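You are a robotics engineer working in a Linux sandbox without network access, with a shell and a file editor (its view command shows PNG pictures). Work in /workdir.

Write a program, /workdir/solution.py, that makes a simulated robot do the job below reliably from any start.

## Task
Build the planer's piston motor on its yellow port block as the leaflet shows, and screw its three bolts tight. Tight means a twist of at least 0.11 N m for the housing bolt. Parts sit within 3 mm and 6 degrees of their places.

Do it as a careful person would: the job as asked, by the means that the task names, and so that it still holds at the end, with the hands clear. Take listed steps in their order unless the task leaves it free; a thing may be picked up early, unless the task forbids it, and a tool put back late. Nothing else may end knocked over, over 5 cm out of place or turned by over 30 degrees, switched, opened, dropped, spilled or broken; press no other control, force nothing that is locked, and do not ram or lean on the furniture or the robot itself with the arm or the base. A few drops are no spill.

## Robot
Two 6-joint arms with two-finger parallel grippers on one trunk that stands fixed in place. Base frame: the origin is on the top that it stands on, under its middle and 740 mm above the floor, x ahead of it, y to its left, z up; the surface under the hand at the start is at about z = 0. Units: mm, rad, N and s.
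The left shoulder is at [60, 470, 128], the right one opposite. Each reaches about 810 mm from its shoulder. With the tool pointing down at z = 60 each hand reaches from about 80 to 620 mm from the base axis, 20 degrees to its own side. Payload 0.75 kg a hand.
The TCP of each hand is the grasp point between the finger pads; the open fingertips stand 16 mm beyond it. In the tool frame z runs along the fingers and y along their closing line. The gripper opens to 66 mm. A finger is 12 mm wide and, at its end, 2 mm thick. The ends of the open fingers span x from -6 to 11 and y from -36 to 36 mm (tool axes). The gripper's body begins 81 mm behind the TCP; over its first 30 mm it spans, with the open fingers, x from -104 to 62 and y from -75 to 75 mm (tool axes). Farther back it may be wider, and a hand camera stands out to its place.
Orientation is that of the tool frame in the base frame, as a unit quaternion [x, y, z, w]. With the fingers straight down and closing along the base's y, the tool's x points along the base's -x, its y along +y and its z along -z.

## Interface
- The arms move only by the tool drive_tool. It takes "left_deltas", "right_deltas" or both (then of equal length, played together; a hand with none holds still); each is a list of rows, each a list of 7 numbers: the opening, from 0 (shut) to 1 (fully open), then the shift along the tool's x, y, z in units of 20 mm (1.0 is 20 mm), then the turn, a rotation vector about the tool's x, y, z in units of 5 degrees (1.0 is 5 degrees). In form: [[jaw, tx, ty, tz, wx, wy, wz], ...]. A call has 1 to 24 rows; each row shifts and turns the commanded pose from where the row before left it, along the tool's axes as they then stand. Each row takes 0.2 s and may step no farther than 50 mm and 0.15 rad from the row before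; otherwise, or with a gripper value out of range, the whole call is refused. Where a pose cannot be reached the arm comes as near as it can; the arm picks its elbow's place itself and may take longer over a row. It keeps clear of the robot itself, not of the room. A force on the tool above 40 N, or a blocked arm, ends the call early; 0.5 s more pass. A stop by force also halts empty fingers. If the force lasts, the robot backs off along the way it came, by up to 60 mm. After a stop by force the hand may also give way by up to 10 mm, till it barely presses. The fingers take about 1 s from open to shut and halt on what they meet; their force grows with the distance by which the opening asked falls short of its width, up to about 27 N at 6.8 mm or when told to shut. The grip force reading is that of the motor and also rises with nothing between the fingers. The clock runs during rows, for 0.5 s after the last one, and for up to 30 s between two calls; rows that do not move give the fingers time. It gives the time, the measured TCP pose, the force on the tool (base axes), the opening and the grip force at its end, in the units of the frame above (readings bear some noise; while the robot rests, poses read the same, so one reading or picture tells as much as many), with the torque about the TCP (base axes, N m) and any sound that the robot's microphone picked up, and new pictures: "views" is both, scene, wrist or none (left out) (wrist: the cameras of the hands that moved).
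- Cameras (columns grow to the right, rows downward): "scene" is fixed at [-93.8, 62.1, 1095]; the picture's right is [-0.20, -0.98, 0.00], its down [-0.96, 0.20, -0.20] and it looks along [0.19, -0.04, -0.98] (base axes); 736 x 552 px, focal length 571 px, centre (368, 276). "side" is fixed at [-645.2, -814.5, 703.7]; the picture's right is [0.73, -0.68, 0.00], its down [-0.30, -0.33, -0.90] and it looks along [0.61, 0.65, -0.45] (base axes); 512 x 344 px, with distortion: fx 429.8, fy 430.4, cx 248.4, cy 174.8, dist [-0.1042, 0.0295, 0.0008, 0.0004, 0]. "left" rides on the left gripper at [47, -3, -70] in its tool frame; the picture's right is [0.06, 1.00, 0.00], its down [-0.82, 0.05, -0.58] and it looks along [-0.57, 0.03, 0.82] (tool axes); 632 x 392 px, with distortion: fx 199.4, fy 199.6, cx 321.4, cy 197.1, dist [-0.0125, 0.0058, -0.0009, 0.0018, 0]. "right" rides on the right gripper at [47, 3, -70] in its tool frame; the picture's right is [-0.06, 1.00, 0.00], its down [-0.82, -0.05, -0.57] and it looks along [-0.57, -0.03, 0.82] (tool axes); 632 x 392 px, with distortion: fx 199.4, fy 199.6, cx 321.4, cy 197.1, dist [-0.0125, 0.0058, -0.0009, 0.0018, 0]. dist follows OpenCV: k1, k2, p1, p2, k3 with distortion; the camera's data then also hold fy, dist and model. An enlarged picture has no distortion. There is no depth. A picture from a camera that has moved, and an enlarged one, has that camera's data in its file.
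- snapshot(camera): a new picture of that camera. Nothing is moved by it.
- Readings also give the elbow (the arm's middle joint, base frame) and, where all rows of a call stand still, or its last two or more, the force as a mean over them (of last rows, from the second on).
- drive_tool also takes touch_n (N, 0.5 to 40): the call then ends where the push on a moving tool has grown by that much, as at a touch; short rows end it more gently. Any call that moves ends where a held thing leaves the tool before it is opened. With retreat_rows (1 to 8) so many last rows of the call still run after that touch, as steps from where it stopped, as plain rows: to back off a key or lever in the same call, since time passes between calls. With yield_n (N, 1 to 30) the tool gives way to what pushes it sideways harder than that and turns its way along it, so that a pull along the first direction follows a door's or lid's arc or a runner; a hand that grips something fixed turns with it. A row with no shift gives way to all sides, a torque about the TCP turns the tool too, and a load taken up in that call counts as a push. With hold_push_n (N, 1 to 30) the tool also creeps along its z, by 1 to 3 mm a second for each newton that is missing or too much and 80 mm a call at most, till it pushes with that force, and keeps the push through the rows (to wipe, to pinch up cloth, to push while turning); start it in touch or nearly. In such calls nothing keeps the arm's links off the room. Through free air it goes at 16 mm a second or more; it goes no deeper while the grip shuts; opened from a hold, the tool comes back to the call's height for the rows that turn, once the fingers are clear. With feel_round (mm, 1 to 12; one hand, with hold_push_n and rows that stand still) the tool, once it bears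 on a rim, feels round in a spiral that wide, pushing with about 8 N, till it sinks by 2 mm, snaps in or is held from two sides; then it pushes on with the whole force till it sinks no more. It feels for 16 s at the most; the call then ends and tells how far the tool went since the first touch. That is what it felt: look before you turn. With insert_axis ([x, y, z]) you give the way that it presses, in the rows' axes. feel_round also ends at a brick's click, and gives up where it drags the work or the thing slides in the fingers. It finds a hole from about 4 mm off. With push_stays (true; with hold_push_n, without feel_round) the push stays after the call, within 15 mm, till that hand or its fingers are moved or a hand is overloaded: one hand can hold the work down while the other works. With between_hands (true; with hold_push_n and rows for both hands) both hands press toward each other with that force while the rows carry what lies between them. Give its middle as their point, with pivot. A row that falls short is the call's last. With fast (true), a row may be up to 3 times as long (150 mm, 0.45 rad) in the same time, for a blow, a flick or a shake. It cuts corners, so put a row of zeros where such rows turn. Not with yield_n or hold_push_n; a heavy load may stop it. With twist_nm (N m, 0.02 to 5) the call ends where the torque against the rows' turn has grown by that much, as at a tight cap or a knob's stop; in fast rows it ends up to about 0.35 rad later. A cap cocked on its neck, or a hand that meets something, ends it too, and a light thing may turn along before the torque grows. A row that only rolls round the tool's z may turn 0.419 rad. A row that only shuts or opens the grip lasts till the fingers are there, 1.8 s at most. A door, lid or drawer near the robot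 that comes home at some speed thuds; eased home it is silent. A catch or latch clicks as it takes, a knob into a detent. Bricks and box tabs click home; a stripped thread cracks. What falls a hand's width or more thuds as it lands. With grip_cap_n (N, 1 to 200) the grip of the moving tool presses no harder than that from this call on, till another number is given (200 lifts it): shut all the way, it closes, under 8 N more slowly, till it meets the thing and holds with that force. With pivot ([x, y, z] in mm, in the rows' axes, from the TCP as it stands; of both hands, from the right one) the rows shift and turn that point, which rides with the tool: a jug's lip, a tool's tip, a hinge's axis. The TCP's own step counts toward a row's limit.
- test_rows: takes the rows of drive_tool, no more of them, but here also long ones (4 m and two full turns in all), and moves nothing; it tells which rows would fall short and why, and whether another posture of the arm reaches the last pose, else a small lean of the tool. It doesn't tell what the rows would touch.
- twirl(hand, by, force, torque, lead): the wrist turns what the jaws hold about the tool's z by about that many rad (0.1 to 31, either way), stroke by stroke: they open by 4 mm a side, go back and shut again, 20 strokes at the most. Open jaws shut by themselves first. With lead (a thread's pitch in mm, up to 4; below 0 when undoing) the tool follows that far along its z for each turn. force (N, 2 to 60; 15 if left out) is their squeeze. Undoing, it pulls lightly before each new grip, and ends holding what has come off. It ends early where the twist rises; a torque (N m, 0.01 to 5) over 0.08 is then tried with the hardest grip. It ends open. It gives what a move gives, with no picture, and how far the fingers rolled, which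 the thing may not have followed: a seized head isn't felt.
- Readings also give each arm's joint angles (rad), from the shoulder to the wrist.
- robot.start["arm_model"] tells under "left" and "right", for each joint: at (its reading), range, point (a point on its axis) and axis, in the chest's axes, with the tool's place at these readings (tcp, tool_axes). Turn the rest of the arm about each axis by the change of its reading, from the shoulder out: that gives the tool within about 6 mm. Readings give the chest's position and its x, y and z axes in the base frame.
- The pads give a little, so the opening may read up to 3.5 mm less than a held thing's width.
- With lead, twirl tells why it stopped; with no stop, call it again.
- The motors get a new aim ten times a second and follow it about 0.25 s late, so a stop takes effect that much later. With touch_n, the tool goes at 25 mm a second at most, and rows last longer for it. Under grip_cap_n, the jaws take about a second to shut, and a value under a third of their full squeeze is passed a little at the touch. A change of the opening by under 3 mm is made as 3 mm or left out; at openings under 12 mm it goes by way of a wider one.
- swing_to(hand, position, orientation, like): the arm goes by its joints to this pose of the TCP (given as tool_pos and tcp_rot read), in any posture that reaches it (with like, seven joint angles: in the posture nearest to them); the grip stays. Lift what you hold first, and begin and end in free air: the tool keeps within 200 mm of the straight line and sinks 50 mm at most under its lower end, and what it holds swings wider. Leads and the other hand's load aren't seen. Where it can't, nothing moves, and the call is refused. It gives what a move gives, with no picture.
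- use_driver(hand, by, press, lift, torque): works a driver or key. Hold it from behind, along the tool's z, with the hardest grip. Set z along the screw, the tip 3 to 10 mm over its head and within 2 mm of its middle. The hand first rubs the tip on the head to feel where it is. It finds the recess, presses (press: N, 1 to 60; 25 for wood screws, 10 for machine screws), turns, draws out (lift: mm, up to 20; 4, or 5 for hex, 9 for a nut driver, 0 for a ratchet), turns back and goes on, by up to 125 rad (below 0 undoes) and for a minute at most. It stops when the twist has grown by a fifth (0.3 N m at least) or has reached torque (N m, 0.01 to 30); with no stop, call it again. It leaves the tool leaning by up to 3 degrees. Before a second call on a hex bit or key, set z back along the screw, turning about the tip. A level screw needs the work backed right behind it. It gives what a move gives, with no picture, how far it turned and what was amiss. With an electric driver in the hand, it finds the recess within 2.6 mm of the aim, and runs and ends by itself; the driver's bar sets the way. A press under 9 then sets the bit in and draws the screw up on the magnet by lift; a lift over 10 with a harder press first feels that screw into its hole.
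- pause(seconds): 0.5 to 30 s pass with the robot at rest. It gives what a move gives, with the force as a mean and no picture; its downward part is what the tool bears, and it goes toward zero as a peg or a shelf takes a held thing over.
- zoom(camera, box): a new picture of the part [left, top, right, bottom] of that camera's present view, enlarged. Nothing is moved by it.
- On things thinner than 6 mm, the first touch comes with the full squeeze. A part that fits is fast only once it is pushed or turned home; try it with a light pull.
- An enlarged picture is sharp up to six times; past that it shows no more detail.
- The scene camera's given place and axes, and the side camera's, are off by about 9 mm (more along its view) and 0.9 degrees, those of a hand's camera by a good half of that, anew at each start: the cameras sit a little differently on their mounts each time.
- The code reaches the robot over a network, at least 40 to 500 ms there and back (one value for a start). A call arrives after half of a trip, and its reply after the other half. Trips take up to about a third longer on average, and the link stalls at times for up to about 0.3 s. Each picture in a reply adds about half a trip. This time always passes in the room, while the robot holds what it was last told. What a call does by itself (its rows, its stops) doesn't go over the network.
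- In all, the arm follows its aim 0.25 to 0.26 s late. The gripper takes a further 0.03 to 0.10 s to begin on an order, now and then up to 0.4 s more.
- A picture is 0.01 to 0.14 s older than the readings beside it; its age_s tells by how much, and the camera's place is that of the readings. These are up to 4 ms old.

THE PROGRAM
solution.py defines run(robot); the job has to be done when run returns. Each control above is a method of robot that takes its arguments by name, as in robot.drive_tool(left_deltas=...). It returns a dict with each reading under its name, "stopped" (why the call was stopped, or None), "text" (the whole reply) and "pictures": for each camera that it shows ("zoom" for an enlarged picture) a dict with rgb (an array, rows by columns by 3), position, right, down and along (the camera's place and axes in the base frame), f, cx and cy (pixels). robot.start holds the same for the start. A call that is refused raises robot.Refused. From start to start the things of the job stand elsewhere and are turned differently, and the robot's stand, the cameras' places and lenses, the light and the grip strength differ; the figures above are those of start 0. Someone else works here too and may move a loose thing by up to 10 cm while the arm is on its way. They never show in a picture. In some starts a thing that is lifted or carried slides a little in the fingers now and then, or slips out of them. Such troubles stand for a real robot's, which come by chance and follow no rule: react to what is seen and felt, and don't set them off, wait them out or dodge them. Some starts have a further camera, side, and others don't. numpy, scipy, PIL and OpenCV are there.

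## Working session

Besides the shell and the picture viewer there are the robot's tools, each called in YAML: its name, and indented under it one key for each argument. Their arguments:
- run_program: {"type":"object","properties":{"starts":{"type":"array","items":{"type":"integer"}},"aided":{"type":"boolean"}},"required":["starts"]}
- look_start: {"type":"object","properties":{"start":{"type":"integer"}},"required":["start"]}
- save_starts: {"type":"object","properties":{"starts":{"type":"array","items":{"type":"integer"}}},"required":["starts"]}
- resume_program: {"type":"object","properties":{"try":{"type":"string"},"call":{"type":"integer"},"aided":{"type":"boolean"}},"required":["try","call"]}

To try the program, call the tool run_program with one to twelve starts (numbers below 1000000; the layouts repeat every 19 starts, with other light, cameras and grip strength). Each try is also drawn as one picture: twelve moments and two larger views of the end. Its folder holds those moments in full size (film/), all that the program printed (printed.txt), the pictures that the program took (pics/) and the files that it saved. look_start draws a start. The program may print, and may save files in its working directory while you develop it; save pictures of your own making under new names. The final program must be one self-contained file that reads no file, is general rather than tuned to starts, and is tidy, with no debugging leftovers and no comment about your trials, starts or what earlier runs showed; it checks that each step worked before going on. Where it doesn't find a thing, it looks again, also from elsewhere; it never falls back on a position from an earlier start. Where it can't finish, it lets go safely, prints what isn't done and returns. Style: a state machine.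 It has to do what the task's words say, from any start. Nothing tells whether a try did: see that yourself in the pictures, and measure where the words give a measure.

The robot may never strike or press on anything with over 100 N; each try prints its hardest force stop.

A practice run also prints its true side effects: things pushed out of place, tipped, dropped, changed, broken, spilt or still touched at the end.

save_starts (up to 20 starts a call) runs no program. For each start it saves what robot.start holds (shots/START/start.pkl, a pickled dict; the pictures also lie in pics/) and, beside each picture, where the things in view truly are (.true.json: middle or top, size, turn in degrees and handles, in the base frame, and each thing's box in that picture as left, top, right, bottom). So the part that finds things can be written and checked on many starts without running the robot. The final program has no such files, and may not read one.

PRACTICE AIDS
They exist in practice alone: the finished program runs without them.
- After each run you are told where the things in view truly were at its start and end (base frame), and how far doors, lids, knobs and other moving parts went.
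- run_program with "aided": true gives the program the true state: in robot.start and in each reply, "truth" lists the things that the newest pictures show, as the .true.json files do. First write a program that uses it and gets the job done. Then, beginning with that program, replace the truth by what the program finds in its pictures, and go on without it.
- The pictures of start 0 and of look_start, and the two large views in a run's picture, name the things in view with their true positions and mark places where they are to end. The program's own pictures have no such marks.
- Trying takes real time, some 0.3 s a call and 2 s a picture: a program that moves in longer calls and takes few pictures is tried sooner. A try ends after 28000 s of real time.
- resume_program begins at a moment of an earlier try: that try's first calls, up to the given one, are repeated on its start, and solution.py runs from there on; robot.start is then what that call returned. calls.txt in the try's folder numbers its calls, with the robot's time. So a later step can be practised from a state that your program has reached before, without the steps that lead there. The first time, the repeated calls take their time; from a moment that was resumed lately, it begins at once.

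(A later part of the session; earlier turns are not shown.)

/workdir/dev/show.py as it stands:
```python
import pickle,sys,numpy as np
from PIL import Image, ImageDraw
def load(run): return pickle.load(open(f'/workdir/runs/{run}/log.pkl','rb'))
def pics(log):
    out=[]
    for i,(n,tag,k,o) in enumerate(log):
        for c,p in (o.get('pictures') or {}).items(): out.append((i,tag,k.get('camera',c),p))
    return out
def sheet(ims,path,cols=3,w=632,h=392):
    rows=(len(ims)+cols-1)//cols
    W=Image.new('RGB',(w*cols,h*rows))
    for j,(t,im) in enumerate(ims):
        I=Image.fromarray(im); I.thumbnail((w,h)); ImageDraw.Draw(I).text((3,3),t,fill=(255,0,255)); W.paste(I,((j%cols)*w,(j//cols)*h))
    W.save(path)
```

```bash
cd /workdir; cat src/60_hands.py; cat dev/harness.py
```

```text
# ------------------------------------------------------------------------------------- handling

# For each part: the height of the fingertips above its foot, its width there, and the tool's lean.
GRIPS = {VALVE: (-1.0, 59, 0), BARREL: (24.0, 60, 0), GUIDE: (1.0, 28.5, 0), RETAINER: (-2.0, 60, 0),
         PISTON: (41.0, 13.5, 0), SHAFT: (90.0, 16, 0), THRUST: (-1.5, 59, 0),
         HOUSING: (83.0, 31, 9 * DEG), BOLT: (93.2, 13, 12 * DEG)}
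# For a rod that has fallen over: where along it the fingers take it, its width there, and the light
# squeeze and the height of the bob under which it swings upright.
SIDE_GRIPS = {PISTON: (47.0, 14, 1, 140), SHAFT: (99.0, 16, 4, 40), BOLT: (89.5, 17, 1, 80)}
# Where else a fallen rod can be taken to get it out of a cramped place, and its widths there, best first.
MAKESHIFTS = {PISTON: [(26, 12), (9, 12), (47, 14)], SHAFT: [(53, 19), (72, 16), (35, 14.5), (95, 16), (8, 10)],
              BOLT: [(62, 8), (42, 8), (89.5, 17), (22, 8)]}
PAD = 1.5
TIPS = UP * TIP
CRUISE = 125.0
BENCH = (-20, -400, 450, 400)


def patch(xs, ys, z):
    """Points that cover a level rectangle, at most 9 mm apart."""
    xs, ys = (np.linspace(low, high, int((high - low) / 9) + 2) for low, high in (xs, ys))
    return [(x, y, z) for x in xs for y in ys]


def hand_points(width):
    """Points on the outside of a gripper, its cameras and its wrist, in the tool frame."""
    fingers = [(x, sign * (width / 2 + out), TIP - back) for back in range(0, 80, 5) for sign in (-1, 1)
               for x in np.linspace(-2.5 - 0.35 * back, 8 + 0.25 * back, 4)
               for out in (0.1 * back, min(1.6 + 0.48 * back, 26))]
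    body = patch((-28, 28), (-75, 75), -79) + patch((-104, -36), (-24, 24), -79) + patch((36, 62), (-10, 10), -66)
    wrist = [(x, y, z) for x, y in ring(42, 10) for z in (-150, -195, -240)]
    return np.array(fingers + body + wrist)


def split(area, size):
    """An area (x0, y0, x1, y1), cut into pieces no larger than `size`."""
    xs, ys = (np.linspace(area[i], area[i + 2], int((area[i + 2] - area[i]) / size) + 2) for i in (0, 1))
    return [(x0, y0, x1, y1) for x0, x1 in zip(xs, xs[1:]) for y0, y1 in zip(ys, ys[1:])]


@dataclasses.dataclass
class Hold:
    """A way to take a part at a station on its axis. The fingertips reach `past` the axis, and `aside` of it.

    A `makeshift` hold only serves to lay the part down elsewhere.
    """

    thing: Thing
    station: float
    width: float
    heading: float
    lean: float
    awkwardness: float = 0.0
    past: float = 0.0
    aside: float = 0.0
    makeshift: bool = False

    @property
    def opening(self):
        return min(OPENING, self.width + (6 if self.makeshift else 9 if self.past else 12))

    def tool(self, above=0.0):
        point, bottom = apply(self.thing.pose, UP * self.station), self.thing.shape.bottom(self.thing.pose)
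        point[2] = above + (max(point[2], bottom + 0.3) if bottom < RAIL_TOP / 2 else point[2])
        return pointing_down(point, self.heading, self.lean) @ pose((self.aside - PAD, 0, self.past - TIP))


def side_holds(thing, heading, lean, toll):
    """The ways to take a fallen rod with the fingers beside it, or a piston with them at its ends."""
    ways = [Hold(thing, *SIDE_GRIPS[thing.shape][:2], heading, lean, 30 * abs(lean) + toll, 4.5 - 3 * abs(lean))]
    for rank, (station, width) in enumerate(MAKESHIFTS[thing.shape]):
        ways += [Hold(thing, station, width, heading, lean, 30 * abs(lean) + toll + 8 * rank, past, makeshift=True)
                 for past, toll in ((2.5 - 2 * abs(lean), 80), (-0.14 * width, 130))]
    if thing.shape is PISTON:
        ways += [Hold(thing, PISTON.height / 2, PISTON.height, heading + np.pi / 2, lean, 100 + 8 * abs(aside), 2,
                      aside, makeshift=True) for aside in (-5, -1, 3)]
    return ways


def holds(thing, headings):
    """The ways to take a thing: at one of the headings if it stands, else with the fingers beside its tilt."""
    (station, width, lean), tilt = GRIPS[thing.shape], tilt_of(thing.pose)
    if tilt < 12 * DEG:
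        return [Hold(thing, station, width, heading, lean) for heading in headings]
    ways, uphill = [], azimuth_of(thing.pose)
    for heading, sign in ((uphill, 1), (uphill + np.pi, -1)):
        for lean in np.arange(-33, 34, 11) * DEG:
            slant = lean + sign * tilt
            if thing.shape in RODS and is_fallen(thing.pose):
                ways += side_holds(thing, heading, lean, 60 * (sign > 0))
            elif abs(slant) < 22 * DEG:
                ways.append(Hold(thing, station, width, heading, lean, 25 * abs(slant) + 20 * (slant < -0.2)))
    return ways


class Hands(Sight):
    """Moves the hands among the things, looks for parts and takes hold of them."""

    def __init__(self, robot):
        super().__init__(robot)
        self.arm, self.misses = self.arms[0], []
        self.block, self.tray, self.stand = self.fixtures = [Thing(shape) for shape in (BLOCK, TRAY, STAND)]

    def frontier(self, height, thing=None):
        """How far ahead the air is free at a height. The leaflet leans back behind the work."""
        feet = [other.middle[0] + min(other.shape.radius, 60) for other in (self.block, thing) if other in self.things]
        return max(feet, default=BENCH[2] - 150) + 25 + 0.55 * height

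    def crowding(self, tool, width, thing):
        """How much a hand at a thing lacks of room from all else. The fingertips need least of it."""
        local = hand_points(width)
        points, scale = apply(tool, local), np.interp(TIP - local[:, 2], [8, 50], [4, 1])
        rooms = [points[:, 2] + 2, self.frontier(points[:, 2], thing) - points[:, 0], np.hypot(*points[:, :2].T) - 30]
        rooms += [np.maximum(gaps, points[:, 2] - top) for gaps, top in self.obstacles(points, thing)]
        rooms = (scale * rooms).min(axis=1)
        return (np.maximum(10 - rooms, 0) ** 2 / 2 + 40 * np.clip(2 - rooms, 0, 4)).sum()

    def headroom(self, arm, tool):
        """The least height at which a tool pose, with the arm's load, is well above everything."""
        points = hand_points(arm.width)
        if arm.load:
            skin = arm.load.shape.skin
            points = np.r_[points, apply(arm.grip, np.r_[skin, skin[::3] * [0.3, 0.3, 1]])]
        points = apply(tool, points)
        lifts = [top + 15 - points[gaps < 22, 2].min() for gaps, top in self.obstacles(points, arm.load)
                 if gaps.min() < 22]
        return tool[2, 3] + max(0, CRUISE - points[:, 2].min(), *lifts)

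    def travel(self, arm, target):
        """Carries the tool over everything on its way, and down to the target."""
        if arm.adrift or not arm.load:
            arm.settle()
        poses = [arm.tool(joints) for joints in [arm.joints] + arm.line(arm.joints, arm.joints_for(target), 25)]
        needs = np.array([self.headroom(arm, T) for T in poses])
        heights = np.minimum(np.maximum.accumulate(needs), np.maximum.accumulate(needs[::-1])[::-1])
        arm.move(*[raised(T, height - T[2, 3]) for T, height in zip(poses, heights)], target)

    def hover(self, arm, point, height, turn=0.0, back=0.0):
        """Faces a point from a height and from `back` short of it, as nearly as the hand comfortably can."""
        heading, shoulder = arm.bearing(point) + turn, arm.chain.points[0, :2]
        place = point[:2] - ring(back, 1, heading)[0]
        place[0] = min(place[0], self.frontier(height) - 75)
        place *= max(1, 150 / np.linalg.norm(place))
        place = shoulder + ring(np.clip(distance_across(place, shoulder), 160, 495), 1, arm.bearing(place))[0]
        self.travel(arm, pointing_down((*place, height), heading))

    def park(self, arm):
        self.hover(arm, arm.chain.points[0] + [290, 0, 0], 240)

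    def call_arm(self, point):
        """Makes the arm on that point's side the working one, with the other out of its way."""
        arm = min(self.arms, key=lambda arm: distance_across(arm.chain.points[0], point))
        if arm is not self.arm:
            self.park(self.arm)
            self.arm = arm
        return arm

    def overlook(self, point, height, turn, back):
        """Brings an open hand over a point, and corrects its arm's offsets on the fixtures in view."""
        arm = self.call_arm(point)
        arm.jaw = 1.0
        self.hover(arm, point, height, turn, back)
        view = self.picture(arm)
        for fixture in self.fixtures:
            if fixture in self.things and distance_across(fixture.middle, arm.tool()[:3, 3]) < 330:
                self.observe(arm, view, fixture)
        return arm

    def confirm(self, thing, guess):
        """Looks at a guess from up to three sides. Keeps the thing there if two of them show it."""
        shape, votes = thing.shape, []
        self.suppose(thing, guess)
        for turn in (0.3, -0.9, 1.4):
            arm = self.overlook(thing.middle, max(thing.middle[2] + 90 + shape.radius, CRUISE + 20), turn, 30)
            view = self.picture(arm, thing.corners(25))
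            fit = self.match(arm, self.blotted(arm, view, thing) if is_fallen(guess) else view, thing)
            votes.append(fit.merit * min(1, fit.count / 120) > 0.33 and self.is_kind(view, shape, fit.T))
            if votes[-1]:
                self.estimate.update(arm, thing, fit)
            if votes.count(votes[-1]) == 2:
                break
        self.forget(thing)
        if votes[-1] and shape.bottom(thing.pose) > -9 and not self.occupied(thing.pose, shape):
            self.things.append(thing)
        return thing in self.things

    def comb(self, thing, area, floors, turn):
        """The likeliest poses of a thing, standing or fallen, in an area."""
        shape, ranked = thing.shape, []
        arm = self.overlook(np.reshape(area, (2, 2)).mean(axis=0), 235, turn, 35)
        view = self.blotted(arm, self.tile(arm, area, shape.radius)[0])
        camera = arm.as_camera()[0]
        for score, found in plan_search(view, camera, shape, floors, DEG * np.array(TILTS.get(shape, [0])), area, 5):
            for T in self.rests(shape, found, camera[:3, 3]) if shape in RODS else [found]:
                ends = [T, T @ pose(2 * shape.middle, DOWN)] if is_fallen(T) else [T]
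                merit, T = max((self.trial(arm, view, thing, end) for end in ends), key=lambda trial: trial[0])
                if merit:
                    ranked.append((merit + score / 12, T))
        return [T for _, T in sorted(ranked, key=lambda entry: -entry[0])[:3]]

    def seek(self, thing, floors, guesses=()):
        """Looks for a thing with the hands' cameras: at the guesses, round the first, then all over the bench."""
        areas, refuted = split(BENCH, 165), []
        searches = [(area, turn) for turn in (0, 1.3) for area in areas]
        if any(self.confirm(thing, guess) for guess in guesses):
            return
        if guesses:
            near = apply(guesses[0], thing.shape.middle)[:2]
            searches.sort(key=lambda search: distance_across(np.reshape(search[0], (2, 2)).mean(axis=0), near)
                          + 150 * search[1])
            searches[:0] = [((*(near - 100), *(near + 100)), turn) for turn in (0, -1.3)]
        for area, turn in searches:
            for T in self.comb(thing, area, floors, turn):
                middle = apply(T, thing.shape.middle)
                if sum(np.linalg.norm(middle - place) < 11 for place in refuted) < 2 and self.confirm(thing, T):
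                    return
                refuted.append(middle)
        raise Lost("the %s is nowhere to be seen" % thing.shape.name)

    def pinch(self, arm, target, width, turn_slack=0.02):
        """Shuts the fingers at a pose. Where they meet the thing too low or too high, tries again."""
        opening = arm.jaw * OPENING
        for _ in range(3):
            arm.steer(target, TIPS, [0.8, 0.8, 1.1, 0.012, 0.012, turn_slack])
            arm.set_jaw(0)
            excess = arm.width - width + 1
            if abs(excess) < 2.4:
                return
            arm.set_jaw(opening)
            if excess < -6:
                break
            target = raised(target, 1.5 * np.sign(excess))
        raise Trouble("the fingers missed")

    def best_hold(self, arm, thing, headings):
        """The way to take a thing that leaves the hand most room and has not failed yet, and how awkward it is."""
        def cost(hold):
            tool = hold.tool()
            repeats = sum(np.abs(twist_between(miss, tool) / [5, 5, 3, 0.1, 0.1, 0.1]).max() < 1 for miss in self.misses)
            return hold.awkwardness + self.crowding(tool, hold.opening, thing) + arm.strain(tool) + 70 * repeats
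        ways = sorted(((hold, cost(hold)) for hold in holds(thing, headings)), key=lambda way: way[1])
        ways = [way for way in ways if way[1] < 700]
        if not ways:
            raise Trouble("the %s cannot be taken as it lies" % thing.shape.name)
        return next((way for way in ways[:30] if arm.clears_body(way[0].tool())), ways[0])

    def grasp(self, arm, thing, headings):
        """Takes hold of a thing, looking at it three times on the way down. Gives the hold."""
        hold, cost = self.best_hold(arm, thing, headings)
        self.misses.append(hold.tool())
        stage = 13 if cost > 40 or is_fallen(thing.pose) else 100
        tips = apply(hold.tool(), TIPS)[2]
        depth = apply(thing.pose, thing.shape.skin)[:, 2].max() - tips
        arm.jaw = hold.opening / OPENING
        self.travel(arm, hold.tool(max(depth + 45, CRUISE - tips)))
        self.spot(arm, thing, 35, [thing.rack] if thing.rack else [])
        arm.lower(hold.tool(depth + 9), 15, stage)
        self.spot(arm, thing, 12)
        arm.steer(hold.tool(depth + 4), TIPS, [1, 1, 2.5, 0.015, 0.015, 0.02])
        arm.lower(hold.tool(1), 8, stage)
        self.spot(arm, thing, 10)
        self.pinch(arm, hold.tool(), hold.width)
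        grip = inv(arm.tool()) @ thing.pose
        grip[:3, :3] = rot(np.cross(grip[:3, 2], grip[:3, 2] * [1, 0, 1])) @ grip[:3, :3]
        grip[1, 3] -= apply(grip, UP * hold.station)[1]
        arm.grip, arm.load, arm.held_width, thing.holder = grip, thing, arm.width, arm
        self.misses.pop()
        return hold

    def dangle(self, arm):
        """Lifts a fallen rod by its top with a light grip, so that it swings down between the fingers."""
        station, _, squeeze, _ = SIDE_GRIPS[arm.load.shape]
        pivot, tool = apply(arm.grip, UP * station), arm.tool()
        lifted = pointing_down(apply(tool, pivot) + UP * (station + 15), yaw_of(tool @ pose(rotation=DOWN)))
        with arm.light_grip(squeeze):
            arm.move(lifted @ pose(-pivot), pace=5, free=False)
        self.check_swing(arm, pivot)

    def straighten(self, arm, lean):
        """Lets a held rod swing further. The hand leans the way the rod does, and bobs to help its weight."""
        station, _, squeeze, height = SIDE_GRIPS[arm.load.shape]
        pivot, bearing = apply(arm.grip, UP * station), arm.bearing(self.block.middle)
        wrist, lean = (*arm.chain.points[0, :2] + ring(290, 1, bearing)[0], 420), np.clip(slant_of(arm.grip), -lean, lean)
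        self.travel(arm, pointing_down(wrist, bearing + np.pi / 2, lean) @ pose(220 * UP))
        with arm.light_grip(squeeze):
            arm.bob(height)
        self.check_swing(arm, pivot)

    def lay_down(self, arm, clearings):
        """Lays the held rod on the handiest of some level places, where it misses the tray's rows of holes."""
        rod = arm.load
        T = upright(yaw=-azimuth_of(rod.pose)) @ pose(-rod.middle) @ rod.pose
        tools = [clearing @ upright(yaw=yaw) @ pose((0, 23, -rod.shape.bottom(T))) @ T @ inv(arm.grip)
                 for clearing in clearings for yaw in np.arange(4) * np.pi / 2]
        tool = min(tools, key=lambda tool: self.crowding(tool, arm.width + 10, rod) + arm.strain(tool)
                   + 0.1 * distance_across(tool[:3, 3], arm.chain.points[0]))
        self.travel(arm, raised(tool, 20))
        self.look(arm, [self.tray], [self.tray])
        arm.move(tool, pace=4, free=False)
        self.let_go(arm, tool @ arm.grip)

    def let_go(self, arm, T):
        """Opens the fingers, expects the load to come to rest at T, and draws the hand off."""
        thing = arm.load
        arm.relax()
        arm.set_jaw(arm.width + 10)
        arm.load = None
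        self.expect(thing, T, 0.8, 2.5, 0.015, 0.4 if thing.shape is BOLT else 0.04)
        depth = apply(T, thing.shape.skin)[:, 2].max() - apply(arm.tool(), TIPS)[2]
        arm.move(raised(arm.tool(), max(depth, 5) + 30), pace=8, free=False)


# ======================= DEV HARNESS
import pickle, time, os, sys, io, traceback
np.set_printoptions(linewidth=200, suppress=True, precision=2)
CAP=[3000]; LOG=[]; FITS=[]; CALL=[0]; T0=time.time()
_note=open('notes.txt','a',buffering=1)
def note(*a): print('[%d]'%CALL[0],*a,file=_note)
TR={}
def log_truth(tr):
    for t in (tr['things'] if isinstance(tr,dict) else tr):
        k=t.get('name'); v=[t.get(a) for a in('centre','yaw','tilt')]
        key=(k,str(v))
        if key not in TR: TR[key]=1; note('     truth',k,v)
class Rec:
    def __init__(s, robot): s.r=robot; s.start=robot.start; s.Refused=robot.Refused; s.tag=''; s.last=robot.start
    def __getattr__(s,n):
        f=getattr(s.r,n)
        def g(**k):
            CALL[0]+=1
            if n=='test_rows': return f(**k)
            if time.time()-T0>CAP[0]: raise TimeoutError('dev cap')
            o=f(**k)
            for c,p in (o.get('pictures') or {}).items(): p['call']=CALL[0]
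            r={a:b for a,b in o.items() if a not in('pictures',)}
            if n=='zoom': r['cam']={a:b for a,b in o['pictures']['zoom'].items() if a!='rgb'}
            else:
                s.last=o
                if n in('drive_tool','swing_to') and not o.get('stopped'): r.pop('text',None)
            if o.get('stopped'): note(n,'STOPPED',o.get('stopped'))
            if o.get('truth'): log_truth(o['truth'])
            for a in o:
                if 'sound' in a or 'heard' in a: note('SOUND',a,o[a])
            LOG.append((CALL[0],n,s.tag,k,r))
            return o
        return g
_vi=View.__init__
def _view_init(self,p): _vi(self,p); self.call=p.get('call',0)
View.__init__=_view_init
_locate=locate
def locate(view,shape,prior,doubt,others=(),**k):
    t=time.process_time(); f=_locate(view,shape,prior,doubt,others,**k); d=twist_between(prior,f.T)
    R=prior[:3,:3]
    FITS.append(dict(call=view.call,shape=shape.name,prior=prior,doubt=doubt,others=[(s.name,T) for s,T in others],T=f.T,support=f.support,merit=f.merit,mask=cv2.imencode('.png',view.mask)[1]))
    note('   fit %-16s f%4d sup %.2f mer %.2f d'%(shape.name,view.f,f.support,f.merit),d[:3]@R,np.degrees(d[3:]@R),'chi %.1f cpu %.2f'%(np.sqrt(d@np.linalg.solve(doubt,d)),time.process_time()-t))
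    return f
class _P(pickle.Pickler):
    def persistent_id(s,o):
        if isinstance(o,Rec): return ('robot',0)
        if isinstance(o,Shape): return ('shape',o.name)
        if isinstance(o,type) and globals().get(o.__name__) is o: return ('class',o.__name__)
        if isinstance(o,np.ndarray) and o.ndim==3 and o.size>100000: return ('none',0)
def checkpoint(obj,name):
    with open('state_%04d_%s.pkl'%(CALL[0],name),'wb') as f: _P(f).dump(obj)
    if name.startswith('check'): dump()
def restore(path,robot):
    class U(pickle.Unpickler):
        def persistent_load(s,i):
            if i[0]=='robot': return robot
            if i[0]=='none': return None
            if i[0]=='class': return globals()[i[1]]
            return [v for v in globals().values() if isinstance(v,Shape) and v.name==i[1]][0]
    CALL[0]=int(os.path.basename(path).split('_')[1])
    return U(open(path,'rb')).load()
def dump():
    pickle.dump((LOG,FITS),open('log.pkl','wb'))
def run(robot):
    cv2.setNumThreads(1)
    rob=Rec(robot)
    try: dev_main(rob)
    except Exception: traceback.print_exc(limit=-4,file=sys.stdout); note(traceback.format_exc())
    finally: dump(); print('calls',CALL[0],'wall %.0f cpu %.0f'%(time.time()-T0,time.process_time()))
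_follow=Arm.follow
def follow(self,path,free=True):
    q0=self.joints; _follow(self,path,free); J=self.chain.forward(self.joints)[1]; e=self.joints-path[-1]
    note('  mv',self.name[0],'n',len(path),'dq',np.round(1000*(path[-1]-q0)).astype(int),'mm',np.round(J[:3]@e,1),'tcp',np.round(self.tool()[:3,3],1),'' if free else 'contact')
Arm.follow=follow
START=int(os.getcwd().split('start')[-1].split('_')[0])
def _state(name):
    f=getattr(Job,name)
    def g(self):
        left=self.steps+self.untightened; st=left[0] if left else None
        note('STATE',name,st and st.part.shape.name,len(self.steps),'t=%.0f'%self.robot.last['time'])
        try: r=f(self)
        except Exception as e:
            note('TROUBLE',name,st and st.part.shape.name,len(self.steps),repr(e)[:200]); self.next='recover'; checkpoint(self,'trouble%d'%len(self.steps)); dump(); raise
        finally:
            if name=='check':
                e=twist_between(st.place(),st.part.pose); note('PLACED',st.part.shape.name,e[:3],e[3:]/DEG)
        if name=='fetch': note('GRASPED',st.part.shape.name,self.arm.width,self.arm.grip[:3,3],rotvec(self.arm.grip[:3,:3]@DOWN)/DEG)
        if name in('survey','measure'):
            for t in self.things: note('   at',t.shape.name,t.pose[:3,3],'%.1f'%(yaw_of(t.pose)/DEG))
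        if name in('check','measure','tighten','fetch'): self.next=r.__name__; checkpoint(self,'%s%d'%(name,len(self.steps)))
        return r
    g.__name__=name; setattr(Job,name,g)
for _n in 'survey measure fetch shift hang fit check tighten recover find give_up finish'.split(): _state(_n)
_height=Fitter.height
def _h(self,step,level):
    h=_height(self,step,level); c=sys._getframe(1).f_code.co_name
    if c in('enter','insert','sink','tighten') and (CALL[0],id(level))!=getattr(self,'_l',0): note(' h',c,'z%.0f'%level.position()[2],step.part.pose[:3,3]-level.position(),'F',self.robot.last[self.arm.name+'_force']); self._l=(CALL[0],id(level))
    return h
Fitter.height=_h
_cg=Sight.check_grip
def _cg2(self,arm,view):
    g=arm.grip; _cg(self,arm,view); d=twist_between(g,arm.grip)
    if np.abs(d[:3]).max()>1.5 or np.abs(d[3:]).max()>0.03: note('SLID',arm.load.shape.name,d[:3],d[3:]/DEG)
Sight.check_grip=_cg2
_roll=Arm.roll
def _roll2(self,a,p,**k):
    r=_roll(self,a,p,**k); note(' roll %.2f'%a,'q %.2f'%self.joints[5],'twist',self.twist,'w',self.width,'STOP' if r else ''); return r
Arm.roll=_roll2
_confirm=Hands.confirm
def _confirm2(self,thing,guess):
    r=_confirm(self,thing,guess); note('CONFIRM',thing.shape.name,r,apply(guess,thing.shape.middle),'%.0f'%(tilt_of(guess)/DEG),'->',thing.middle,'%.0f'%(tilt_of(thing.pose)/DEG)); return r
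Hands.confirm=_confirm2
_comb=Hands.comb
def _comb2(self,thing,area,floors,turn):
    r=_comb(self,thing,area,floors,turn); note('COMB',np.round(area),turn,[np.round(apply(T,thing.shape.middle)).tolist() for T in r]); return r
Hands.comb=_comb2
_cs=Sight.check_swing
def _cs2(self,arm,pivot):
    _cs(self,arm,pivot); p=arm.load; note('SWUNG',p.shape.name,'tilt %.0f slant %.0f'%(tilt_of(p.pose)/DEG,slant_of(arm.grip)/DEG),p.middle,'w',arm.width,'pivot',apply(inv(arm.grip),pivot))
Sight.check_swing=_cs2
_bh=Hands.best_hold
def _bh2(self,arm,thing,headings):
    c=CALL[0]; h,cost=_bh(self,arm,thing,headings); note('HOLD',thing.shape.name,'%.0f/%.0f/%.1f'%(h.station,h.width,h.past),'cost %.0f crowd %.0f'%(cost,self.crowding(h.tool(),h.opening,thing)),'head %.0f lean %.0f'%(h.heading/DEG,h.lean/DEG),h.tool()[:3,3],'tests',CALL[0]-c); return h,cost
Hands.best_hold=_bh2
def resume(rob,run,name):
    import glob
    job=restore(sorted(glob.glob('/workdir/runs/%s/state_*_%s.pkl'%(run,name)))[0],rob); return job
def dev_main(rob):
    job=Job(rob); job.run(job.survey)
```

```bash
cd /workdir; ls runs | tail -12; grep -nE "TROUBLE|STOPPED|DROPPED|FAILED|SOUND|COMB|CONFIRM" runs/040_start5/notes.txt | cut -c1-220 | head -80; cat dev/p3.py dev/drop2.py dev/n.sh
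```

```text
037_start2
037_start3
037_start4
037_start5
038_start0
039_start0
040_start0
040_start1
040_start2
040_start3
040_start4
040_start5
1423:[615] drive_tool STOPPED stopped in row 1 (right hand): the force on the tool passed its limit at 40 N (the readings are from after the stop); the commanded pose is now the measured one
1433:[615] TROUBLE fit housing bolt 3 Trouble('stopped in row 1 (right hand): the force on the tool passed its limit at 40 N (the readings are from after the stop); the commanded pose is now the measured one')
1451:[628] CONFIRM housing bolt False [251.69   1.02  53.79] 1 -> [251.69   1.02  53.79] 1
1463:[639] CONFIRM housing bolt False [ 245.81 -210.3    53.79] 1 -> [ 245.81 -210.3    53.79] 1
1479:[646] COMB [152. -99. 352. 101.] 0 []
1496:[650] COMB [152. -99. 352. 101.] -1.3 [[237.0, -34.0, 61.0], [233.0, -39.0, 50.0]]
1508:[661] CONFIRM housing bolt False [236.94 -33.6   60.81] 2 -> [236.94 -33.6   60.81] 2
1520:[669] CONFIRM housing bolt False [233.36 -38.53  50.44] 3 -> [233.36 -38.53  50.44] 3
1543:[673] COMB [137. -80. 293.  80.] 0 [[224.0, 78.0, 17.0]]
1551:[684] CONFIRM housing bolt False [223.89  78.4   16.55] 91 -> [223.89  78.4   16.55] 91
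1567:[691] COMB [293. -80. 450.  80.] 0 []
1581:[698] COMB [137.  80. 293. 240.] 0 []
1597:[704] COMB [ 137. -240.  293.  -80.] 0 []
1612:[708] COMB [-20. -80. 137.  80.] 0 []
1613:[708] TROUBLE find housing bolt 3 Lost('dev: search cut')
1614:[708] FAILED housing bolt 3
1651:[729] TROUBLE fit housing bolt 2 Trouble('the housing bolt is held up')
1701:[760] DROPPED housing bolt row 1 of 22 [ 241.22 -300.72  218.18]
1702:[760] TROUBLE fit housing bolt 1 Trouble('rehearsed drop')
1716:[770] CONFIRM housing bolt True [ 243.79 -299.32   53.6 ] 1 -> [ 241.11 -301.48   53.64] 4
1735:[785] SOUND heard thud
1736:[787] DROPPED housing bolt row 8 of 22 [ 208.16 -172.77  244.8 ]
1737:[787] TROUBLE fit housing bolt 1 Trouble('rehearsed drop')
1751:[797] CONFIRM housing bolt False [ 209.56 -169.73   53.17] 3 -> [ 209.56 -169.73   53.17] 3
1761:[805] CONFIRM housing bolt False [ 239.72 -300.78   53.17] 3 -> [ 239.72 -300.78   53.17] 3
1776:[809] COMB [ 110. -270.  310.  -70.] 0 [[190.0, -121.0, 7.0]]
1792:[822] CONFIRM housing bolt False [ 190.09 -120.66    7.02] 83 -> [ 190.55 -121.74    6.11] 76
1807:[827] COMB [ 110. -270.  310.  -70.] -1.3 [[191.0, -122.0, 6.0], [191.0, -122.0, 7.0]]
1818:[835] CONFIRM housing bolt True [ 190.78 -121.72    6.26] 87 -> [ 190.64 -121.34    7.4 ] 82
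1862:[874] CONFIRM housing bolt True [ 121.72 -210.75   28.15] 82 -> [ 119.65 -210.64   23.97] 88
1969:[932] SOUND heard thud
1970:[933] DROPPED housing bolt row lift [ 212.27 -298.18  181.22]
1971:[933] TROUBLE fit housing bolt 1 Trouble('rehearsed drop')
1985:[943] CONFIRM housing bolt False [ 227.98 -289.18   23.45] 88 -> [ 227.98 -289.18   23.45] 88
1996:[951] CONFIRM housing bolt False [ 119.25 -210.39   23.45] 88 -> [ 119.25 -210.39   24.55] 87
2010:[955] COMB [ 128. -389.  328. -189.] 0 [[158.0, -354.0, 7.0]]
2019:[963] CONFIRM housing bolt False [ 157.72 -353.64    6.58] 87 -> [ 157.72 -353.64    6.24] 87
2034:[967] COMB [ 128. -389.  328. -189.] -1.3 []
2048:[971] COMB [ 137. -400.  293. -240.] 0 []
2063:[975] COMB [ 137. -240.  293.  -80.] 0 []
2075:[979] COMB [ 293. -400.  450. -240.] 0 []
2091:[983] COMB [ -20. -400.  137. -240.] 0 []
2106:[987] COMB [ 293. -240.  450.  -80.] 0 []
2107:[987] TROUBLE find housing bolt 1 Lost('dev: search cut')
2108:[987] FAILED housing bolt 1
SALT=5; NOTIGHT=True; CAP[0]=4200
PLAN=[dict(piston=8,stop='shaft'),dict(piston=2,shaft=4,stop='plate'),dict(bolt=5,stop='none')]
# ---- rehearsal: open the fingers in the carry, to practise the recovery
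RNG=np.random.default_rng(START*7+SALT); DONE=set(); ARMED=[None]; SINCE=[None]
COUNT={}
_insert=Fitter.insert
def insert(self,step):
    n=step.part.shape.name.split()[-1]; last=sum(o.part.shape is step.part.shape for o in self.steps)==1; arm=self.arm
    if last and COUNT.get(n,0)<PLAN[START%len(PLAN)].get(n,0):
        COUNT[n]=COUNT.get(n,0)+1; step.troubles=0
        if RNG.random()<0.4:
            self.travel(arm,raised(self.first,RNG.uniform(45,75)))
            d=ring(RNG.uniform(5,30),1,RNG.uniform(0,6.28))[0]; arm.move(pose((*d,0))@arm.tool(),free=False)
            arm.set_jaw(arm.held_width+10); arm.set_jaw(0); note('DROPPED',step.part.shape.name,'row lift',arm.tool()[:3,3]); raise Trouble('rehearsed drop')
        ARMED[0]=step.part
    _insert(self,step)
Fitter.insert=insert
_grasp=Hands.grasp
def grasp(self,arm,thing,h):
    r=_grasp(self,arm,thing,h)
    if id(thing) not in DONE: DONE.add(id(thing)); self.first=arm.tool()
    return r
Hands.grasp=grasp
_play=Arm.play
def play(self,rows,aim,**o):
    if ARMED[0] is not None and self.load is ARMED[0] and len(rows)>6:
        ARMED[0]=None; k=int(RNG.integers(1,max(2,int(0.7*(len(rows)-4)))))
        w=min(1.0,(self.held_width+8)/OPENING)
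        _play(self,rows[:k]+[[w,*r[1:]] for r in rows[k:k+2]],aim); self.jaw=0.0
        _play(self,[[0.0,0,0,0,0,0,0]],aim); self.aim=self.joints; self.settle()
        note('DROPPED',self.load.shape.name,'row',k,'of',len(rows),self.tool()[:3,3]); return 'rehearsed drop'
    return _play(self,rows,aim,**o)
Arm.play=play
_after=Job.after_trouble
def after_trouble(self,state,trouble):
    r=_after(self,state,trouble)
    return self.give_up if r==self.recover and self.step.troubles>6 else r
Job.after_trouble=after_trouble
_comb3=Hands.comb; NC=[0]
def comb(self,*a):
    NC[0]+=1
    if NC[0]>7: NC[0]=0; raise Lost('dev: search cut')
    return _comb3(self,*a)
Hands.comb=comb
_seek=Hands.seek
def seek(self,*a): NC[0]=0; return _seek(self,*a)
Hands.seek=seek
_give_up=Job.give_up
def give_up(self):
    note('FAILED',self.step.part.shape.name,len(self.steps))
    _give_up(self)
    if self.steps and self.step.part.shape in(PISTON,BOLT):
        st=self.steps.pop(0); self.forget(st.part); self.arm.load=None
        if st in self.untightened: self.untightened.remove(st)
        if st.part.shape is PISTON and self.steps[0].part is self.shaft: self.forget(self.plates[1],*self.pistons); self.expect(self.rotor,self.plates[1].pose,0.5,0.5)
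        if self.steps: return self.fetch
    return self.finish
give_up.__name__='give_up'; Job.give_up=give_up
_check=Job.check
def check(self):
    r=_check(self)
    return self.finish if self.steps and self.steps[0].part.shape.name.split()[-1]==PLAN[START%len(PLAN)].get('stop') else r
check.__name__='check'; Job.check=check
def dev_main(rob):
    job=Job(rob)
    if NOTIGHT: job.tighten=job.finish
    job.run(job.survey)
#!/bin/bash
# n.sh RUN from to [egrep-pattern]
awk -v a=$2 -v b=$3 '{n=$1; gsub(/[][]/,"",n); if(n+0>=a && n+0<=b) print}' /workdir/runs/$1/notes.txt | grep -E "${4:-.}" | sed -E 's/ +/ /g; s/ cpu [0-9.]+//; s/\.0([],])/\1/g' | cut -c1-${W:-150}
```

```bash
cd /workdir; cat dev/lib.py; cat dev/d1.py; cat dev/sum.py
```

```text
import glob,sys,pickle,json,os,time
sys.path.insert(0,'/workdir/dev')
for _f in sorted(glob.glob('/workdir/src/*.py')): exec(compile(open(_f).read(),_f,'exec'))
from show import load,pics,sheet
from PIL import Image
np.set_printoptions(linewidth=200,suppress=True,precision=2)
SH={v.name:v for v in list(globals().values()) if isinstance(v,Shape)}
class Run:
    def __init__(s,name):
        s.dir=glob.glob('/workdir/runs/'+name)[0]; s.log,s.fits=pickle.load(open(s.dir+'/log.pkl','rb')); s.by={e[0]:e for e in s.log}
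        z=s.zooms(); f=sorted(glob.glob(s.dir+'/pics/*_zoom.png'),key=lambda n:int(os.path.basename(n).split('_')[0])); s.files=dict(zip(z,f[-len(z):]))
    def zooms(s): return [e[0] for e in s.log if e[1]=='zoom']
    def view(s,call):
        p=dict(s.by[call][4]['cam']); p['rgb']=np.array(Image.open(s.files[call]).convert('RGB')); v=View(p); v.call=call
        for f in s.fits:
            if f['call']==call: v.mask=cv2.imdecode(f['mask'],0); break
        return v
    def draw(s,call,k=1.5,prior=False,crop=None):
        v=s.view(call); im=cv2.resize(v.rgb,None,fx=k,fy=k,interpolation=cv2.INTER_CUBIC); t=str(call)
        for f in s.fits:
            if f['call']==call and f['shape'] in SH:
                oth=[(SH[n],T) for n,T in f['others'] if n in SH]
                if prior: overlay(v,SH[f['shape']],f['prior'],oth,k,(255,0,0),im)
                overlay(v,SH[f['shape']],f['T'],oth,k,(0,255,0),im); t+=' %s %.2f'%(f['shape'].split()[-1],f['support'])
        return t,im
def overlay(view,shape,T,others=(),k=2,color=(0,255,0),im=None):
    if im is None: im=cv2.resize(view.rgb,None,fx=k,fy=k,interpolation=cv2.INTER_CUBIC)
    p,t=visible_edges(view,shape,T,others)
    for u,v in np.round((view.project(p)+.5)*k-.5).astype(int): im[v,u]=color
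    return im
def crop_to(im,view,shape,T,k=2,pad=20):
    p,t=visible_edges(view,shape,T); q=(view.project(p)+.5)*k
    a=np.maximum(q.min(0)-pad,0).astype(int); b=(q.max(0)+pad).astype(int)
    return im[a[1]:b[1],a[0]:b[0]]
def rectify(v,T,w,z0,z1,k=8,gain=1.0):
    """view resampled on the plane through the part's axis that faces the camera, with a mm grid"""
    eye=inv(T)[:3,3]; d=eye[:2]/np.hypot(*eye[:2]); side=np.array([-d[1],d[0],0])
    xs=np.arange(-w,w,1/k); zs=np.arange(z1,z0,-1/k); P=xs[None,:,None]*side+zs[:,None,None]*UP
    im=v.sample(v.rgb,v.project(apply(T,P))); im=(255*(im/255.)**(1/gain)).astype('u1')
    for z in range(int(z0)+1,int(z1)):
        y=int((z1-z)*k); im[y,:(16 if z%5==0 else 6)]=(255,0,0); im[y,-(16 if z%5==0 else 6):]=(255,0,0)
        if z%5==0:
            im[y,::4]=(255,0,0); cv2.putText(im,str(z),(17,y+4),0,.4,(255,0,255))
    for x in range(-int(w)+1,int(w)):
        u=int((x+w)*k); im[::(4 if x%5==0 else 10**9),u]=(0,255,0)
        for z in range(int(z0)//10*10+10,int(z1),10): y=int((z1-z)*k); im[max(y-3,0):y+3,u]=(0,255,0)
    return im,np.hypot(*eye[:2]),eye[2]
def samples(runs,shape,least=0.2,cam=None,minf=0):
    out=[]
    for name in runs:
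        r=Run(name)
        for f in r.fits:
            c=r.by[f['call']][3]['camera']
            if f['shape']==shape and f['support']>least and c!='scene' and r.by[f['call']][4]['cam']['f']>minf:
                out.append([r.view(f['call']),f['T'].copy(),[(SH[n],T) for n,T in f['others'] if n in SH],name[:3]+name[9:]+':%d'%f['call'],f['prior']])
    return out
def bundle(make,p0,S,sigmas=(4,3,2,2,1.4,1.4,1,1,.8,.8),sp=1.5,pose_sd=(10,10,10,.05,.05,.05),use_prior=False):
    names=list(p0); th=np.array([p0[k] for k in names],float); t0=th.copy(); n=len(th)
    for sigma in sigmas:
        sh=make(**dict(zip(names,th))); alt=[make(**dict(zip(names,th+1e-4*np.eye(n)[i]))) for i in range(n)]
        N=n+6*len(S); A=np.zeros((N,N)); b=np.zeros(N); A[:n,:n]=np.eye(n)/sp**2; b[:n]=(t0-th)/sp**2; sup=[]
        for k,s in enumerate(S):
            v,T,oth=s[:3]; eye=inv(T)[:3,3]; P,Tn=sh.contours(eye); pts=apply(T,P); keep=np.flatnonzero((pts[:,2]>10)&v.shows(v.project(pts)))
            for (sc,pl),sl in [(o,-1.0) for o in oth]+[((sh,T),0.12)]:
                bk=inv(pl); keep=keep[~sc.hides(apply(bk,pts[keep]),bk[:3,3],sl)]
            pts=pts[keep]; an,no=v.normals(pts,Tn[keep]@T[:3,:3].T); off,st=v.crossings(an,no,int(2.5*sigma+2))
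            vo=st*np.exp(-.5*(off/sigma)**2); tot=vo.sum(1); pull=(vo*off).sum(1)/(tot+1e-9); w=tot/(tot+.25)/(6*sigma**2); sup.append(vo.max(1).mean())
            J=pixel_jacobian(v,pts,no,T[:3,3]); D=np.zeros((len(keep),n))
            for i,a in enumerate(alt):
                Q=list(a.contours(eye))[0]
                if len(Q)==len(P): D[:,i]=(J[:,:3]*((Q-P)[keep]@T[:3,:3].T)).sum(1)/1e-4
            idx=np.r_[np.arange(n),n+6*k+np.arange(6)]; M=np.c_[D,J]
            A[np.ix_(idx,idx)]+=M.T@(M*w[:,None]); b[idx]+=M.T@(w*pull)
            K=np.linalg.inv(spread(T,pose_sd)); A[np.ix_(idx[n:],idx[n:])]+=K
            if use_prior: b[idx[n:]]+=K@twist_between(T,s[4])
        d=np.linalg.solve(A,b)*1.3; th=th+d[:n]
        for k,s in enumerate(S): s[1]=moved(s[1],d[n+6*k:n+6*k+6])
    sd=np.sqrt(np.diag(np.linalg.inv(A))[:n]); print(' '.join('%s=%.2f(%.2f)'%x for x in zip(names,th,sd))); print(' support',np.array(sup))
    return make(**dict(zip(names,th))),dict(zip(names,th))
def show_fits(sh,S,path='/workdir/pics/c1.png',cols=3,w=632,h=392,k=2):
    sheet([(s[3],crop_to(overlay(s[0],sh,s[1],s[2],k),s[0],sh,s[1],k)) for s in S],path,cols,w,h)
class _U(pickle.Unpickler):
    def persistent_load(s,i):
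        if i[0] in('robot','none'): return None
        if i[0]=='class': return globals()[i[1]]
        return SH[i[1]]
def state(path): return _U(open(path,'rb')).load()
from lib import *
r=Run(sys.argv[1]); k=float(sys.argv[2])
ims=[r.draw(int(c),k) if not c.startswith('r') else (c,cv2.resize(r.view(int(c[1:])).rgb,None,fx=k,fy=k,interpolation=cv2.INTER_CUBIC)) for c in sys.argv[3:]]
sheet(ims,'/workdir/pics/c1.png',2 if len(ims)>1 else 1,int(632*k),int(392*k))
import sys,glob,re
for d in sorted(sum([glob.glob('/workdir/runs/'+a+'*') for a in sys.argv[1:]],[])):
    L=open(d+'/notes.txt').read().split('\n'); st=[l for l in L if 'STATE' in l]
    print('==',d.split('/')[-1],st[-1] if st else '', '| pecks',sum('h enter' in l for l in L))
    for l in L:
        if any(k in l for k in('TROUBLE','DROPPED','FAILED','Traceback','Error')) or ('STOPPED' in l and 'torque grew' not in l): print('   ',l[:190])
```

```bash
cd /workdir; W=190 dev/n.sh 040_start5 560 616 | tail -110
```

```text
[568] truth motor housing [[218, -1, 140], -90, 1]
[568] mv l n 1 dq [ 0 0 -8 -2 6 0] mm [-0.1 0.1 -1. ] tcp [205.5 4.5 192.6] 
[569] truth motor housing [[218, 0, 140], -90, 1]
[569] fit motor housing f 292 sup 0.67 mer 0.67 d [-0.08 0.08 -0.03] [ 0.05 0.05 -0.01] chi 0.1
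[569] fit motor housing f 292 sup 0.67 mer 0.67 d [-0.08 0.08 -0.03] [ 0.06 0.05 -0.01] chi 0.1
[569] fit port block f 292 sup 0.77 mer 0.77 d [ 0.25 -0.31 0.21] [-0.07 0.02 0.04] chi 0.6
[570] truth thrust plate [[210, -1, 112], -70, 0]
[570] truth motor housing [[218, 0, 130], -90, 1]
[570] mv l n 3 dq [ 0 1 24 -2 -26 4] mm [-0.4 0.7 -2.3] tcp [205.2 5. 182.3] contact
[570] h enter z90 [-0.55 0.98 -8.85] F [-0.8, 0.9, -7.2]
[570] h insert z48 [-0.58 0.92 32.64] F [-0.8, 0.9, -7.2]
[571] truth motor housing [[219, -1, 119], -90, 1]
[571] mv l n 2 dq [ 0 2 30 -2 -35 4] mm [-0.2 -0.1 -1.1] tcp [205.4 4.3 171.2] contact
[571] h sink z48 [-0.31 -0.17 21.61] F [0.4, -0.4, -6]
[572] truth motor piston [[190, 7, 85], -125, 0]
[572] truth motor housing [[219, -1, 109], -90, 1]
[572] mv l n 2 dq [ 0 3 25 -2 -27 5] mm [ 0. -0.3 -0.3] tcp [205.6 4.1 162.2] contact
[572] h sink z48 [-0.27 -0.14 12.55] F [0.3, 0.4, -6.8]
[573] truth drive shaft [[210, 1, 108], -93, 1]
[573] truth thrust plate [[210, 0, 112], -70, 0]
[573] truth motor housing [[218, 1, 98], -90, 1]
[573] mv l n 2 dq [ 1 1 30 -3 -34 2] mm [-0.4 1.5 -2. ] tcp [205.2 5.9 150.6] contact
[573] h sink z48 [-0.8 1.99 0.97] F [-0.1, -0.2, -5.5]
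[574] truth motor housing [[220, -1, 100], -90, 1]
[574] mv l n 1 dq [ 0 0 -4 -1 -2 0] mm [ 0.5 -0.6 0.2] tcp [206.2 3.9 152.4] 
[575] truth motor housing [[219, -1, 100], -90, 1]
[575] mv l n 1 dq [0 0 0 2 4 0] mm [-0.2 0. 0.1] tcp [205.5 4.6 152.4] 
[576] fit motor housing f 293 sup 0.64 mer 0.64 d [-0.02 -0.01 0.07] [-0.02 0.05 0.03] chi 0.2
[576] fit motor housing f 293 sup 0.64 mer 0.64 d [-0.01 -0.01 0.06] [-0.02 0.04 0.03] chi 0.1
[576] fit port block f 293 sup 0.75 mer 0.75 d [-0.08 0.14 0.08] [-0.04 0.08 0.07] chi 0.6
[577] truth motor housing [[218, 0, 93], -90, 0]
[577] mv l n 4 dq [ 1 6 22 -2 -27 2] mm [-0.4 -0.6 2.4] tcp [205.2 3.7 145.4] contact
[577] h enter z48 [-0.39 -1.04 -4.12] F [-0.3, 2, -5.2]
[577] h sink z44 [-0.4 -1.04 -0.12] F [-0.3, 2, -5.2]
[578] truth motor housing [[219, -1, 93], -90, 0]
[578] mv l n 1 dq [ 0 3 5 -2 -4 2] mm [-0.2 -0.9 2.9] tcp [205.3 3.5 145.4] contact
[578] h sink z44 [-0.07 -1.92 -0.1 ] F [0.2, -2.3, -4.8]
[579] truth motor housing [[219, 0, 93], -90, 0]
[579] fit motor housing f 292 sup 0.67 mer 0.66 d [-0.98 2.36 0.16] [ 1.49 0.63 -0.21] chi 1.4
[579] fit motor housing f 292 sup 0.67 mer 0.67 d [-1.03 2.52 0.14] [ 1.6 0.66 -0.21] chi 0.4
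[579] SLID motor housing [ 2.49 0.12 -0.56] [-0.03 1.61 0.21]
[579] fit port block f 292 sup 0.73 mer 0.72 d [-0.13 -0.4 -0.27] [-0.05 0.04 0.01] chi 1.1
[579] h insert z44 [-0.91 0.71 0.03] F [0.2, -2.3, -4.8]
[582] mv l n 6 dq [ 0 -14 -127 1 141 -3] mm [-1.5 1.3 4.7] tcp [203.9 5.2 194.6] contact
[582] STATE check motor housing 4 t=1028
[583] fit port block f 358 sup 0.78 mer 0.78 d [ 0.21 0.01 -0.29] [-0.01 0. 0. ] chi 0.4
[583] fit motor housing f 358 sup 0.64 mer 0.64 d [-0.33 -0.26 -0.08] [-0.08 0.06 -0. ] chi 0.5
[583] PLACED motor housing [-0.29 -0.22 -0.06] [-0.07 0.07 -0.24]
[583] STATE fetch housing bolt 3 t=1028
[586] mv l n 22 dq [-1277 -555 549 17 181 -139] mm [0.5 0.7 3.4] tcp [348.8 470.8 243.4] 
[587] HOLD housing bolt 93/13/0.0 cost 1 crowd 0 head 29 lean 12 [ 243.5 -211.23 115.25] tests 1
[589] mv r n 14 dq [1018 4 283 -112 -472 554] mm [ 0. -1.7 0.7] tcp [ 243.5 -212.9 167.5] 
[590] fit bolt stand f 454 sup 0.74 mer 0.69 d [1.78 2.34 2.37] [0.03 0.51 0.03] chi 3.4
[590] fit housing bolt f 454 sup 0.67 mer 0.67 d [ 0.39 0.55 -0.43] [ 0.26 -1.05 0.47] chi 1.3
[591] mv r n 3 dq [ -2 52 71 -3 -122 12] mm [0.1 0.3 1.5] tcp [ 243.3 -210.9 132.3] 
[592] fit housing bolt f 580 sup 0.64 mer 0.64 d [ 0.88 0.43 -0.38] [ 0.21 -0.9 0.12] chi 1.4
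[593] mv r n 1 dq [ 0 0 24 -3 -34 0] mm [0.4 0.3 1.1] tcp [ 243. -211.2 127.2] 
[594] mv r n 2 dq [ 1 21 18 -3 -29 9] mm [-0.5 0.7 -0. ] tcp [ 242.4 -210.5 116.1] 
[595] fit housing bolt f 543 sup 0.59 mer 0.58 d [ 0.64 0.26 -0.62] [ 0.15 -0.68 -0.09] chi 1.4
[596] mv r n 1 dq [ 0 0 5 -4 -7 0] mm [1.2 0.7 1.6] tcp [ 243.7 -210.4 116.6] 
[597] mv r n 1 dq [ 0 0 5 4 -2 0] mm [ 0.4 -0.5 0.2] tcp [ 242.9 -211.6 115.3] 
[599] fit housing bolt f 536 sup 0.62 mer 0.61 d [-0.09 1.09 -0.83] [ 0.78 -0.05 -0.44] chi 1.5
[599] fit housing bolt f 536 sup 0.63 mer 0.62 d [ 0.02 1.15 -0.81] [ 0.82 -0.11 -0.53] chi 1.3
[600] mv r n 6 dq [ 0 -48 -94 11 141 -21] mm [ 0.3 -0.7 -1.4] tcp [ 243.2 -212.1 154.1] contact
[600] GRASPED housing bolt 12.0 [ 19.29 0.99 110.89] [ 2.16 10.57 30.09]
[600] STATE fit housing bolt 3 t=1058
[601] mv r n 18 dq [ 140 675 -1233 176 560 -944] mm [ 0.8 1.1 -2. ] tcp [253.6 1.9 254.6] 
[602] fit housing bolt f 386 sup 0.50 mer 0.49 d [-0. -2.69 0.09] [-1.56 -0.05 0.43] chi 1.4
[602] fit housing bolt f 386 sup 0.50 mer 0.50 d [-0. -2.72 0.01] [-1.61 -0.05 0.64] chi 0.5
[602] SLID housing bolt [ 2.63 0.01 -0.59] [-0.04 1.56 -0.45]
[602] fit port block f 386 sup 0.68 mer 0.67 d [-3.59 0.25 -0.55] [-0.24 0.02 -0.04] chi 1.5
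[602] fit motor housing f 386 sup 0.59 mer 0.56 d [ 0.14 -0.91 0.68] [-0.28 -0.61 -0. ] chi 2.4
[603] mv r n 2 dq [ 9 -57 144 2 -115 11] mm [ 1.3 0.8 -3.1] tcp [253.9 1.1 237.1] 
[603] h insert z124 [1.23 0.77 0.92] F [1.2, 3.4, 0.2]
[604] mv r n 1 dq [ 0 0 -6 2 8 0] mm [ 0.1 -0.4 -0.4] tcp [253.2 0.1 238.3] 
[605] mv r n 1 dq [ 0 0 0 2 -2 0] mm [-0.1 0.1 1. ] tcp [252.9 0.5 239.4] 
[606] fit housing bolt f 386 sup 0.54 mer 0.54 d [ 0.07 -0.03 -0.13] [-0.06 -0.01 0.15] chi 0.2
[606] fit housing bolt f 386 sup 0.54 mer 0.54 d [ 0.07 -0.02 -0.17] [-0.07 -0.01 0.21] chi 0.2
[606] fit port block f 386 sup 0.78 mer 0.77 d [0.41 0.31 0.13] [-0.04 -0.12 -0.11] chi 1.0
[606] fit motor housing f 386 sup 0.54 mer 0.53 d [ 0.43 -0.39 0.06] [-0.19 -0.16 -0.01] chi 1.7
[607] mv r n 4 dq [ 3 -12 51 -7 -43 5] mm [-0.1 -0.6 -0.5] tcp [252.6 -0.5 229.1] contact
[607] h enter z124 [-0.25 -0.33 -6.99] F [-0.1, -1, -2.5]
[607] h sink z42 [-0.53 0.03 75.01] F [-0.1, -1, -2.5]
[608] mv r n 3 dq [ 1 -4 45 -2 -40 -1] mm [-0.9 -0.3 0.7] tcp [252. -0.6 217.9] contact
[608] h sink z42 [-1. -0.14 63.81] F [-0.9, -2.3, -2.2]
[609] mv r n 3 dq [ -1 -1 43 -1 -42 -4] mm [ 0.3 -0.7 0.5] tcp [253.2 -1. 205.7] contact
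[609] h sink z42 [ 0.57 -0.36 51.59] F [0.3, -0.9, -2.1]
[610] mv r n 3 dq [ 1 3 36 2 -36 -3] mm [-0.1 -0.7 -0.6] tcp [252.8 -1. 192.7] contact
[610] h sink z42 [-0.14 -0.71 38.62] F [-0.6, -1.2, -2.2]
[611] mv r n 3 dq [ 1 3 33 0 -36 -1] mm [ 0.3 -0.3 1.6] tcp [253.2 -0.6 183. ] contact
[611] h sink z42 [ 0.59 -0.18 28.91] F [1.2, 1.3, 0]
[612] mv r n 3 dq [ 0 4 38 3 -40 -4] mm [-0.3 -0.9 0. ] tcp [252.7 -1.2 169.5] contact
[612] h sink z42 [-0.22 -0.75 15.43] F [1, 1.5, -0.4]
[613] truth motor housing [[218, -1, 93], -91, 0]
[613] mv r n 3 dq [ 0 8 27 1 -34 -2] mm [-0.3 -1.5 0.9] tcp [252.6 -1.8 158.5] contact
[613] h sink z42 [-0.16 -1.12 4.4 ] F [0.6, 0, -1.1]
[615] drive_tool STOPPED stopped in row 1 (right hand): the force on the tool passed its limit at 40 N (the readings are from after the stop); the commanded pose is now the measured one
[615] truth ball guide [[210, 1, 100], -9, 0]
[615] truth motor piston [[199, -18, 85], -110, 0]
[615] truth motor piston [[213, -21, 85], -114, 0]
[615] truth motor piston [[226, -14, 85], -141, 0]
[615] truth motor piston [[232, -1, 85], -102, 0]
[615] truth motor piston [[227, 14, 85], -88, 0]
[615] truth drive shaft [[210, 0, 108], -91, 0]
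[615] truth thrust plate [[210, 1, 112], -69, 0]
[615] truth motor housing [[217, -5, 93], -124, 0]
[615] TROUBLE fit housing bolt 3 Trouble('stopped in row 1 (right hand): the force on the tool passed its limit at 40 N (the readings are from after the stop); the commanded pose is now the 
[615] STATE recover housing bolt 3 t=1088
[616] mv r n 3 dq [ 0 -6 -95 -2 101 8] mm [-1.5 -1.4 12.8] tcp [250.2 -2.6 202.6] contact
[616] STATE find housing bolt 3 t=1090
```

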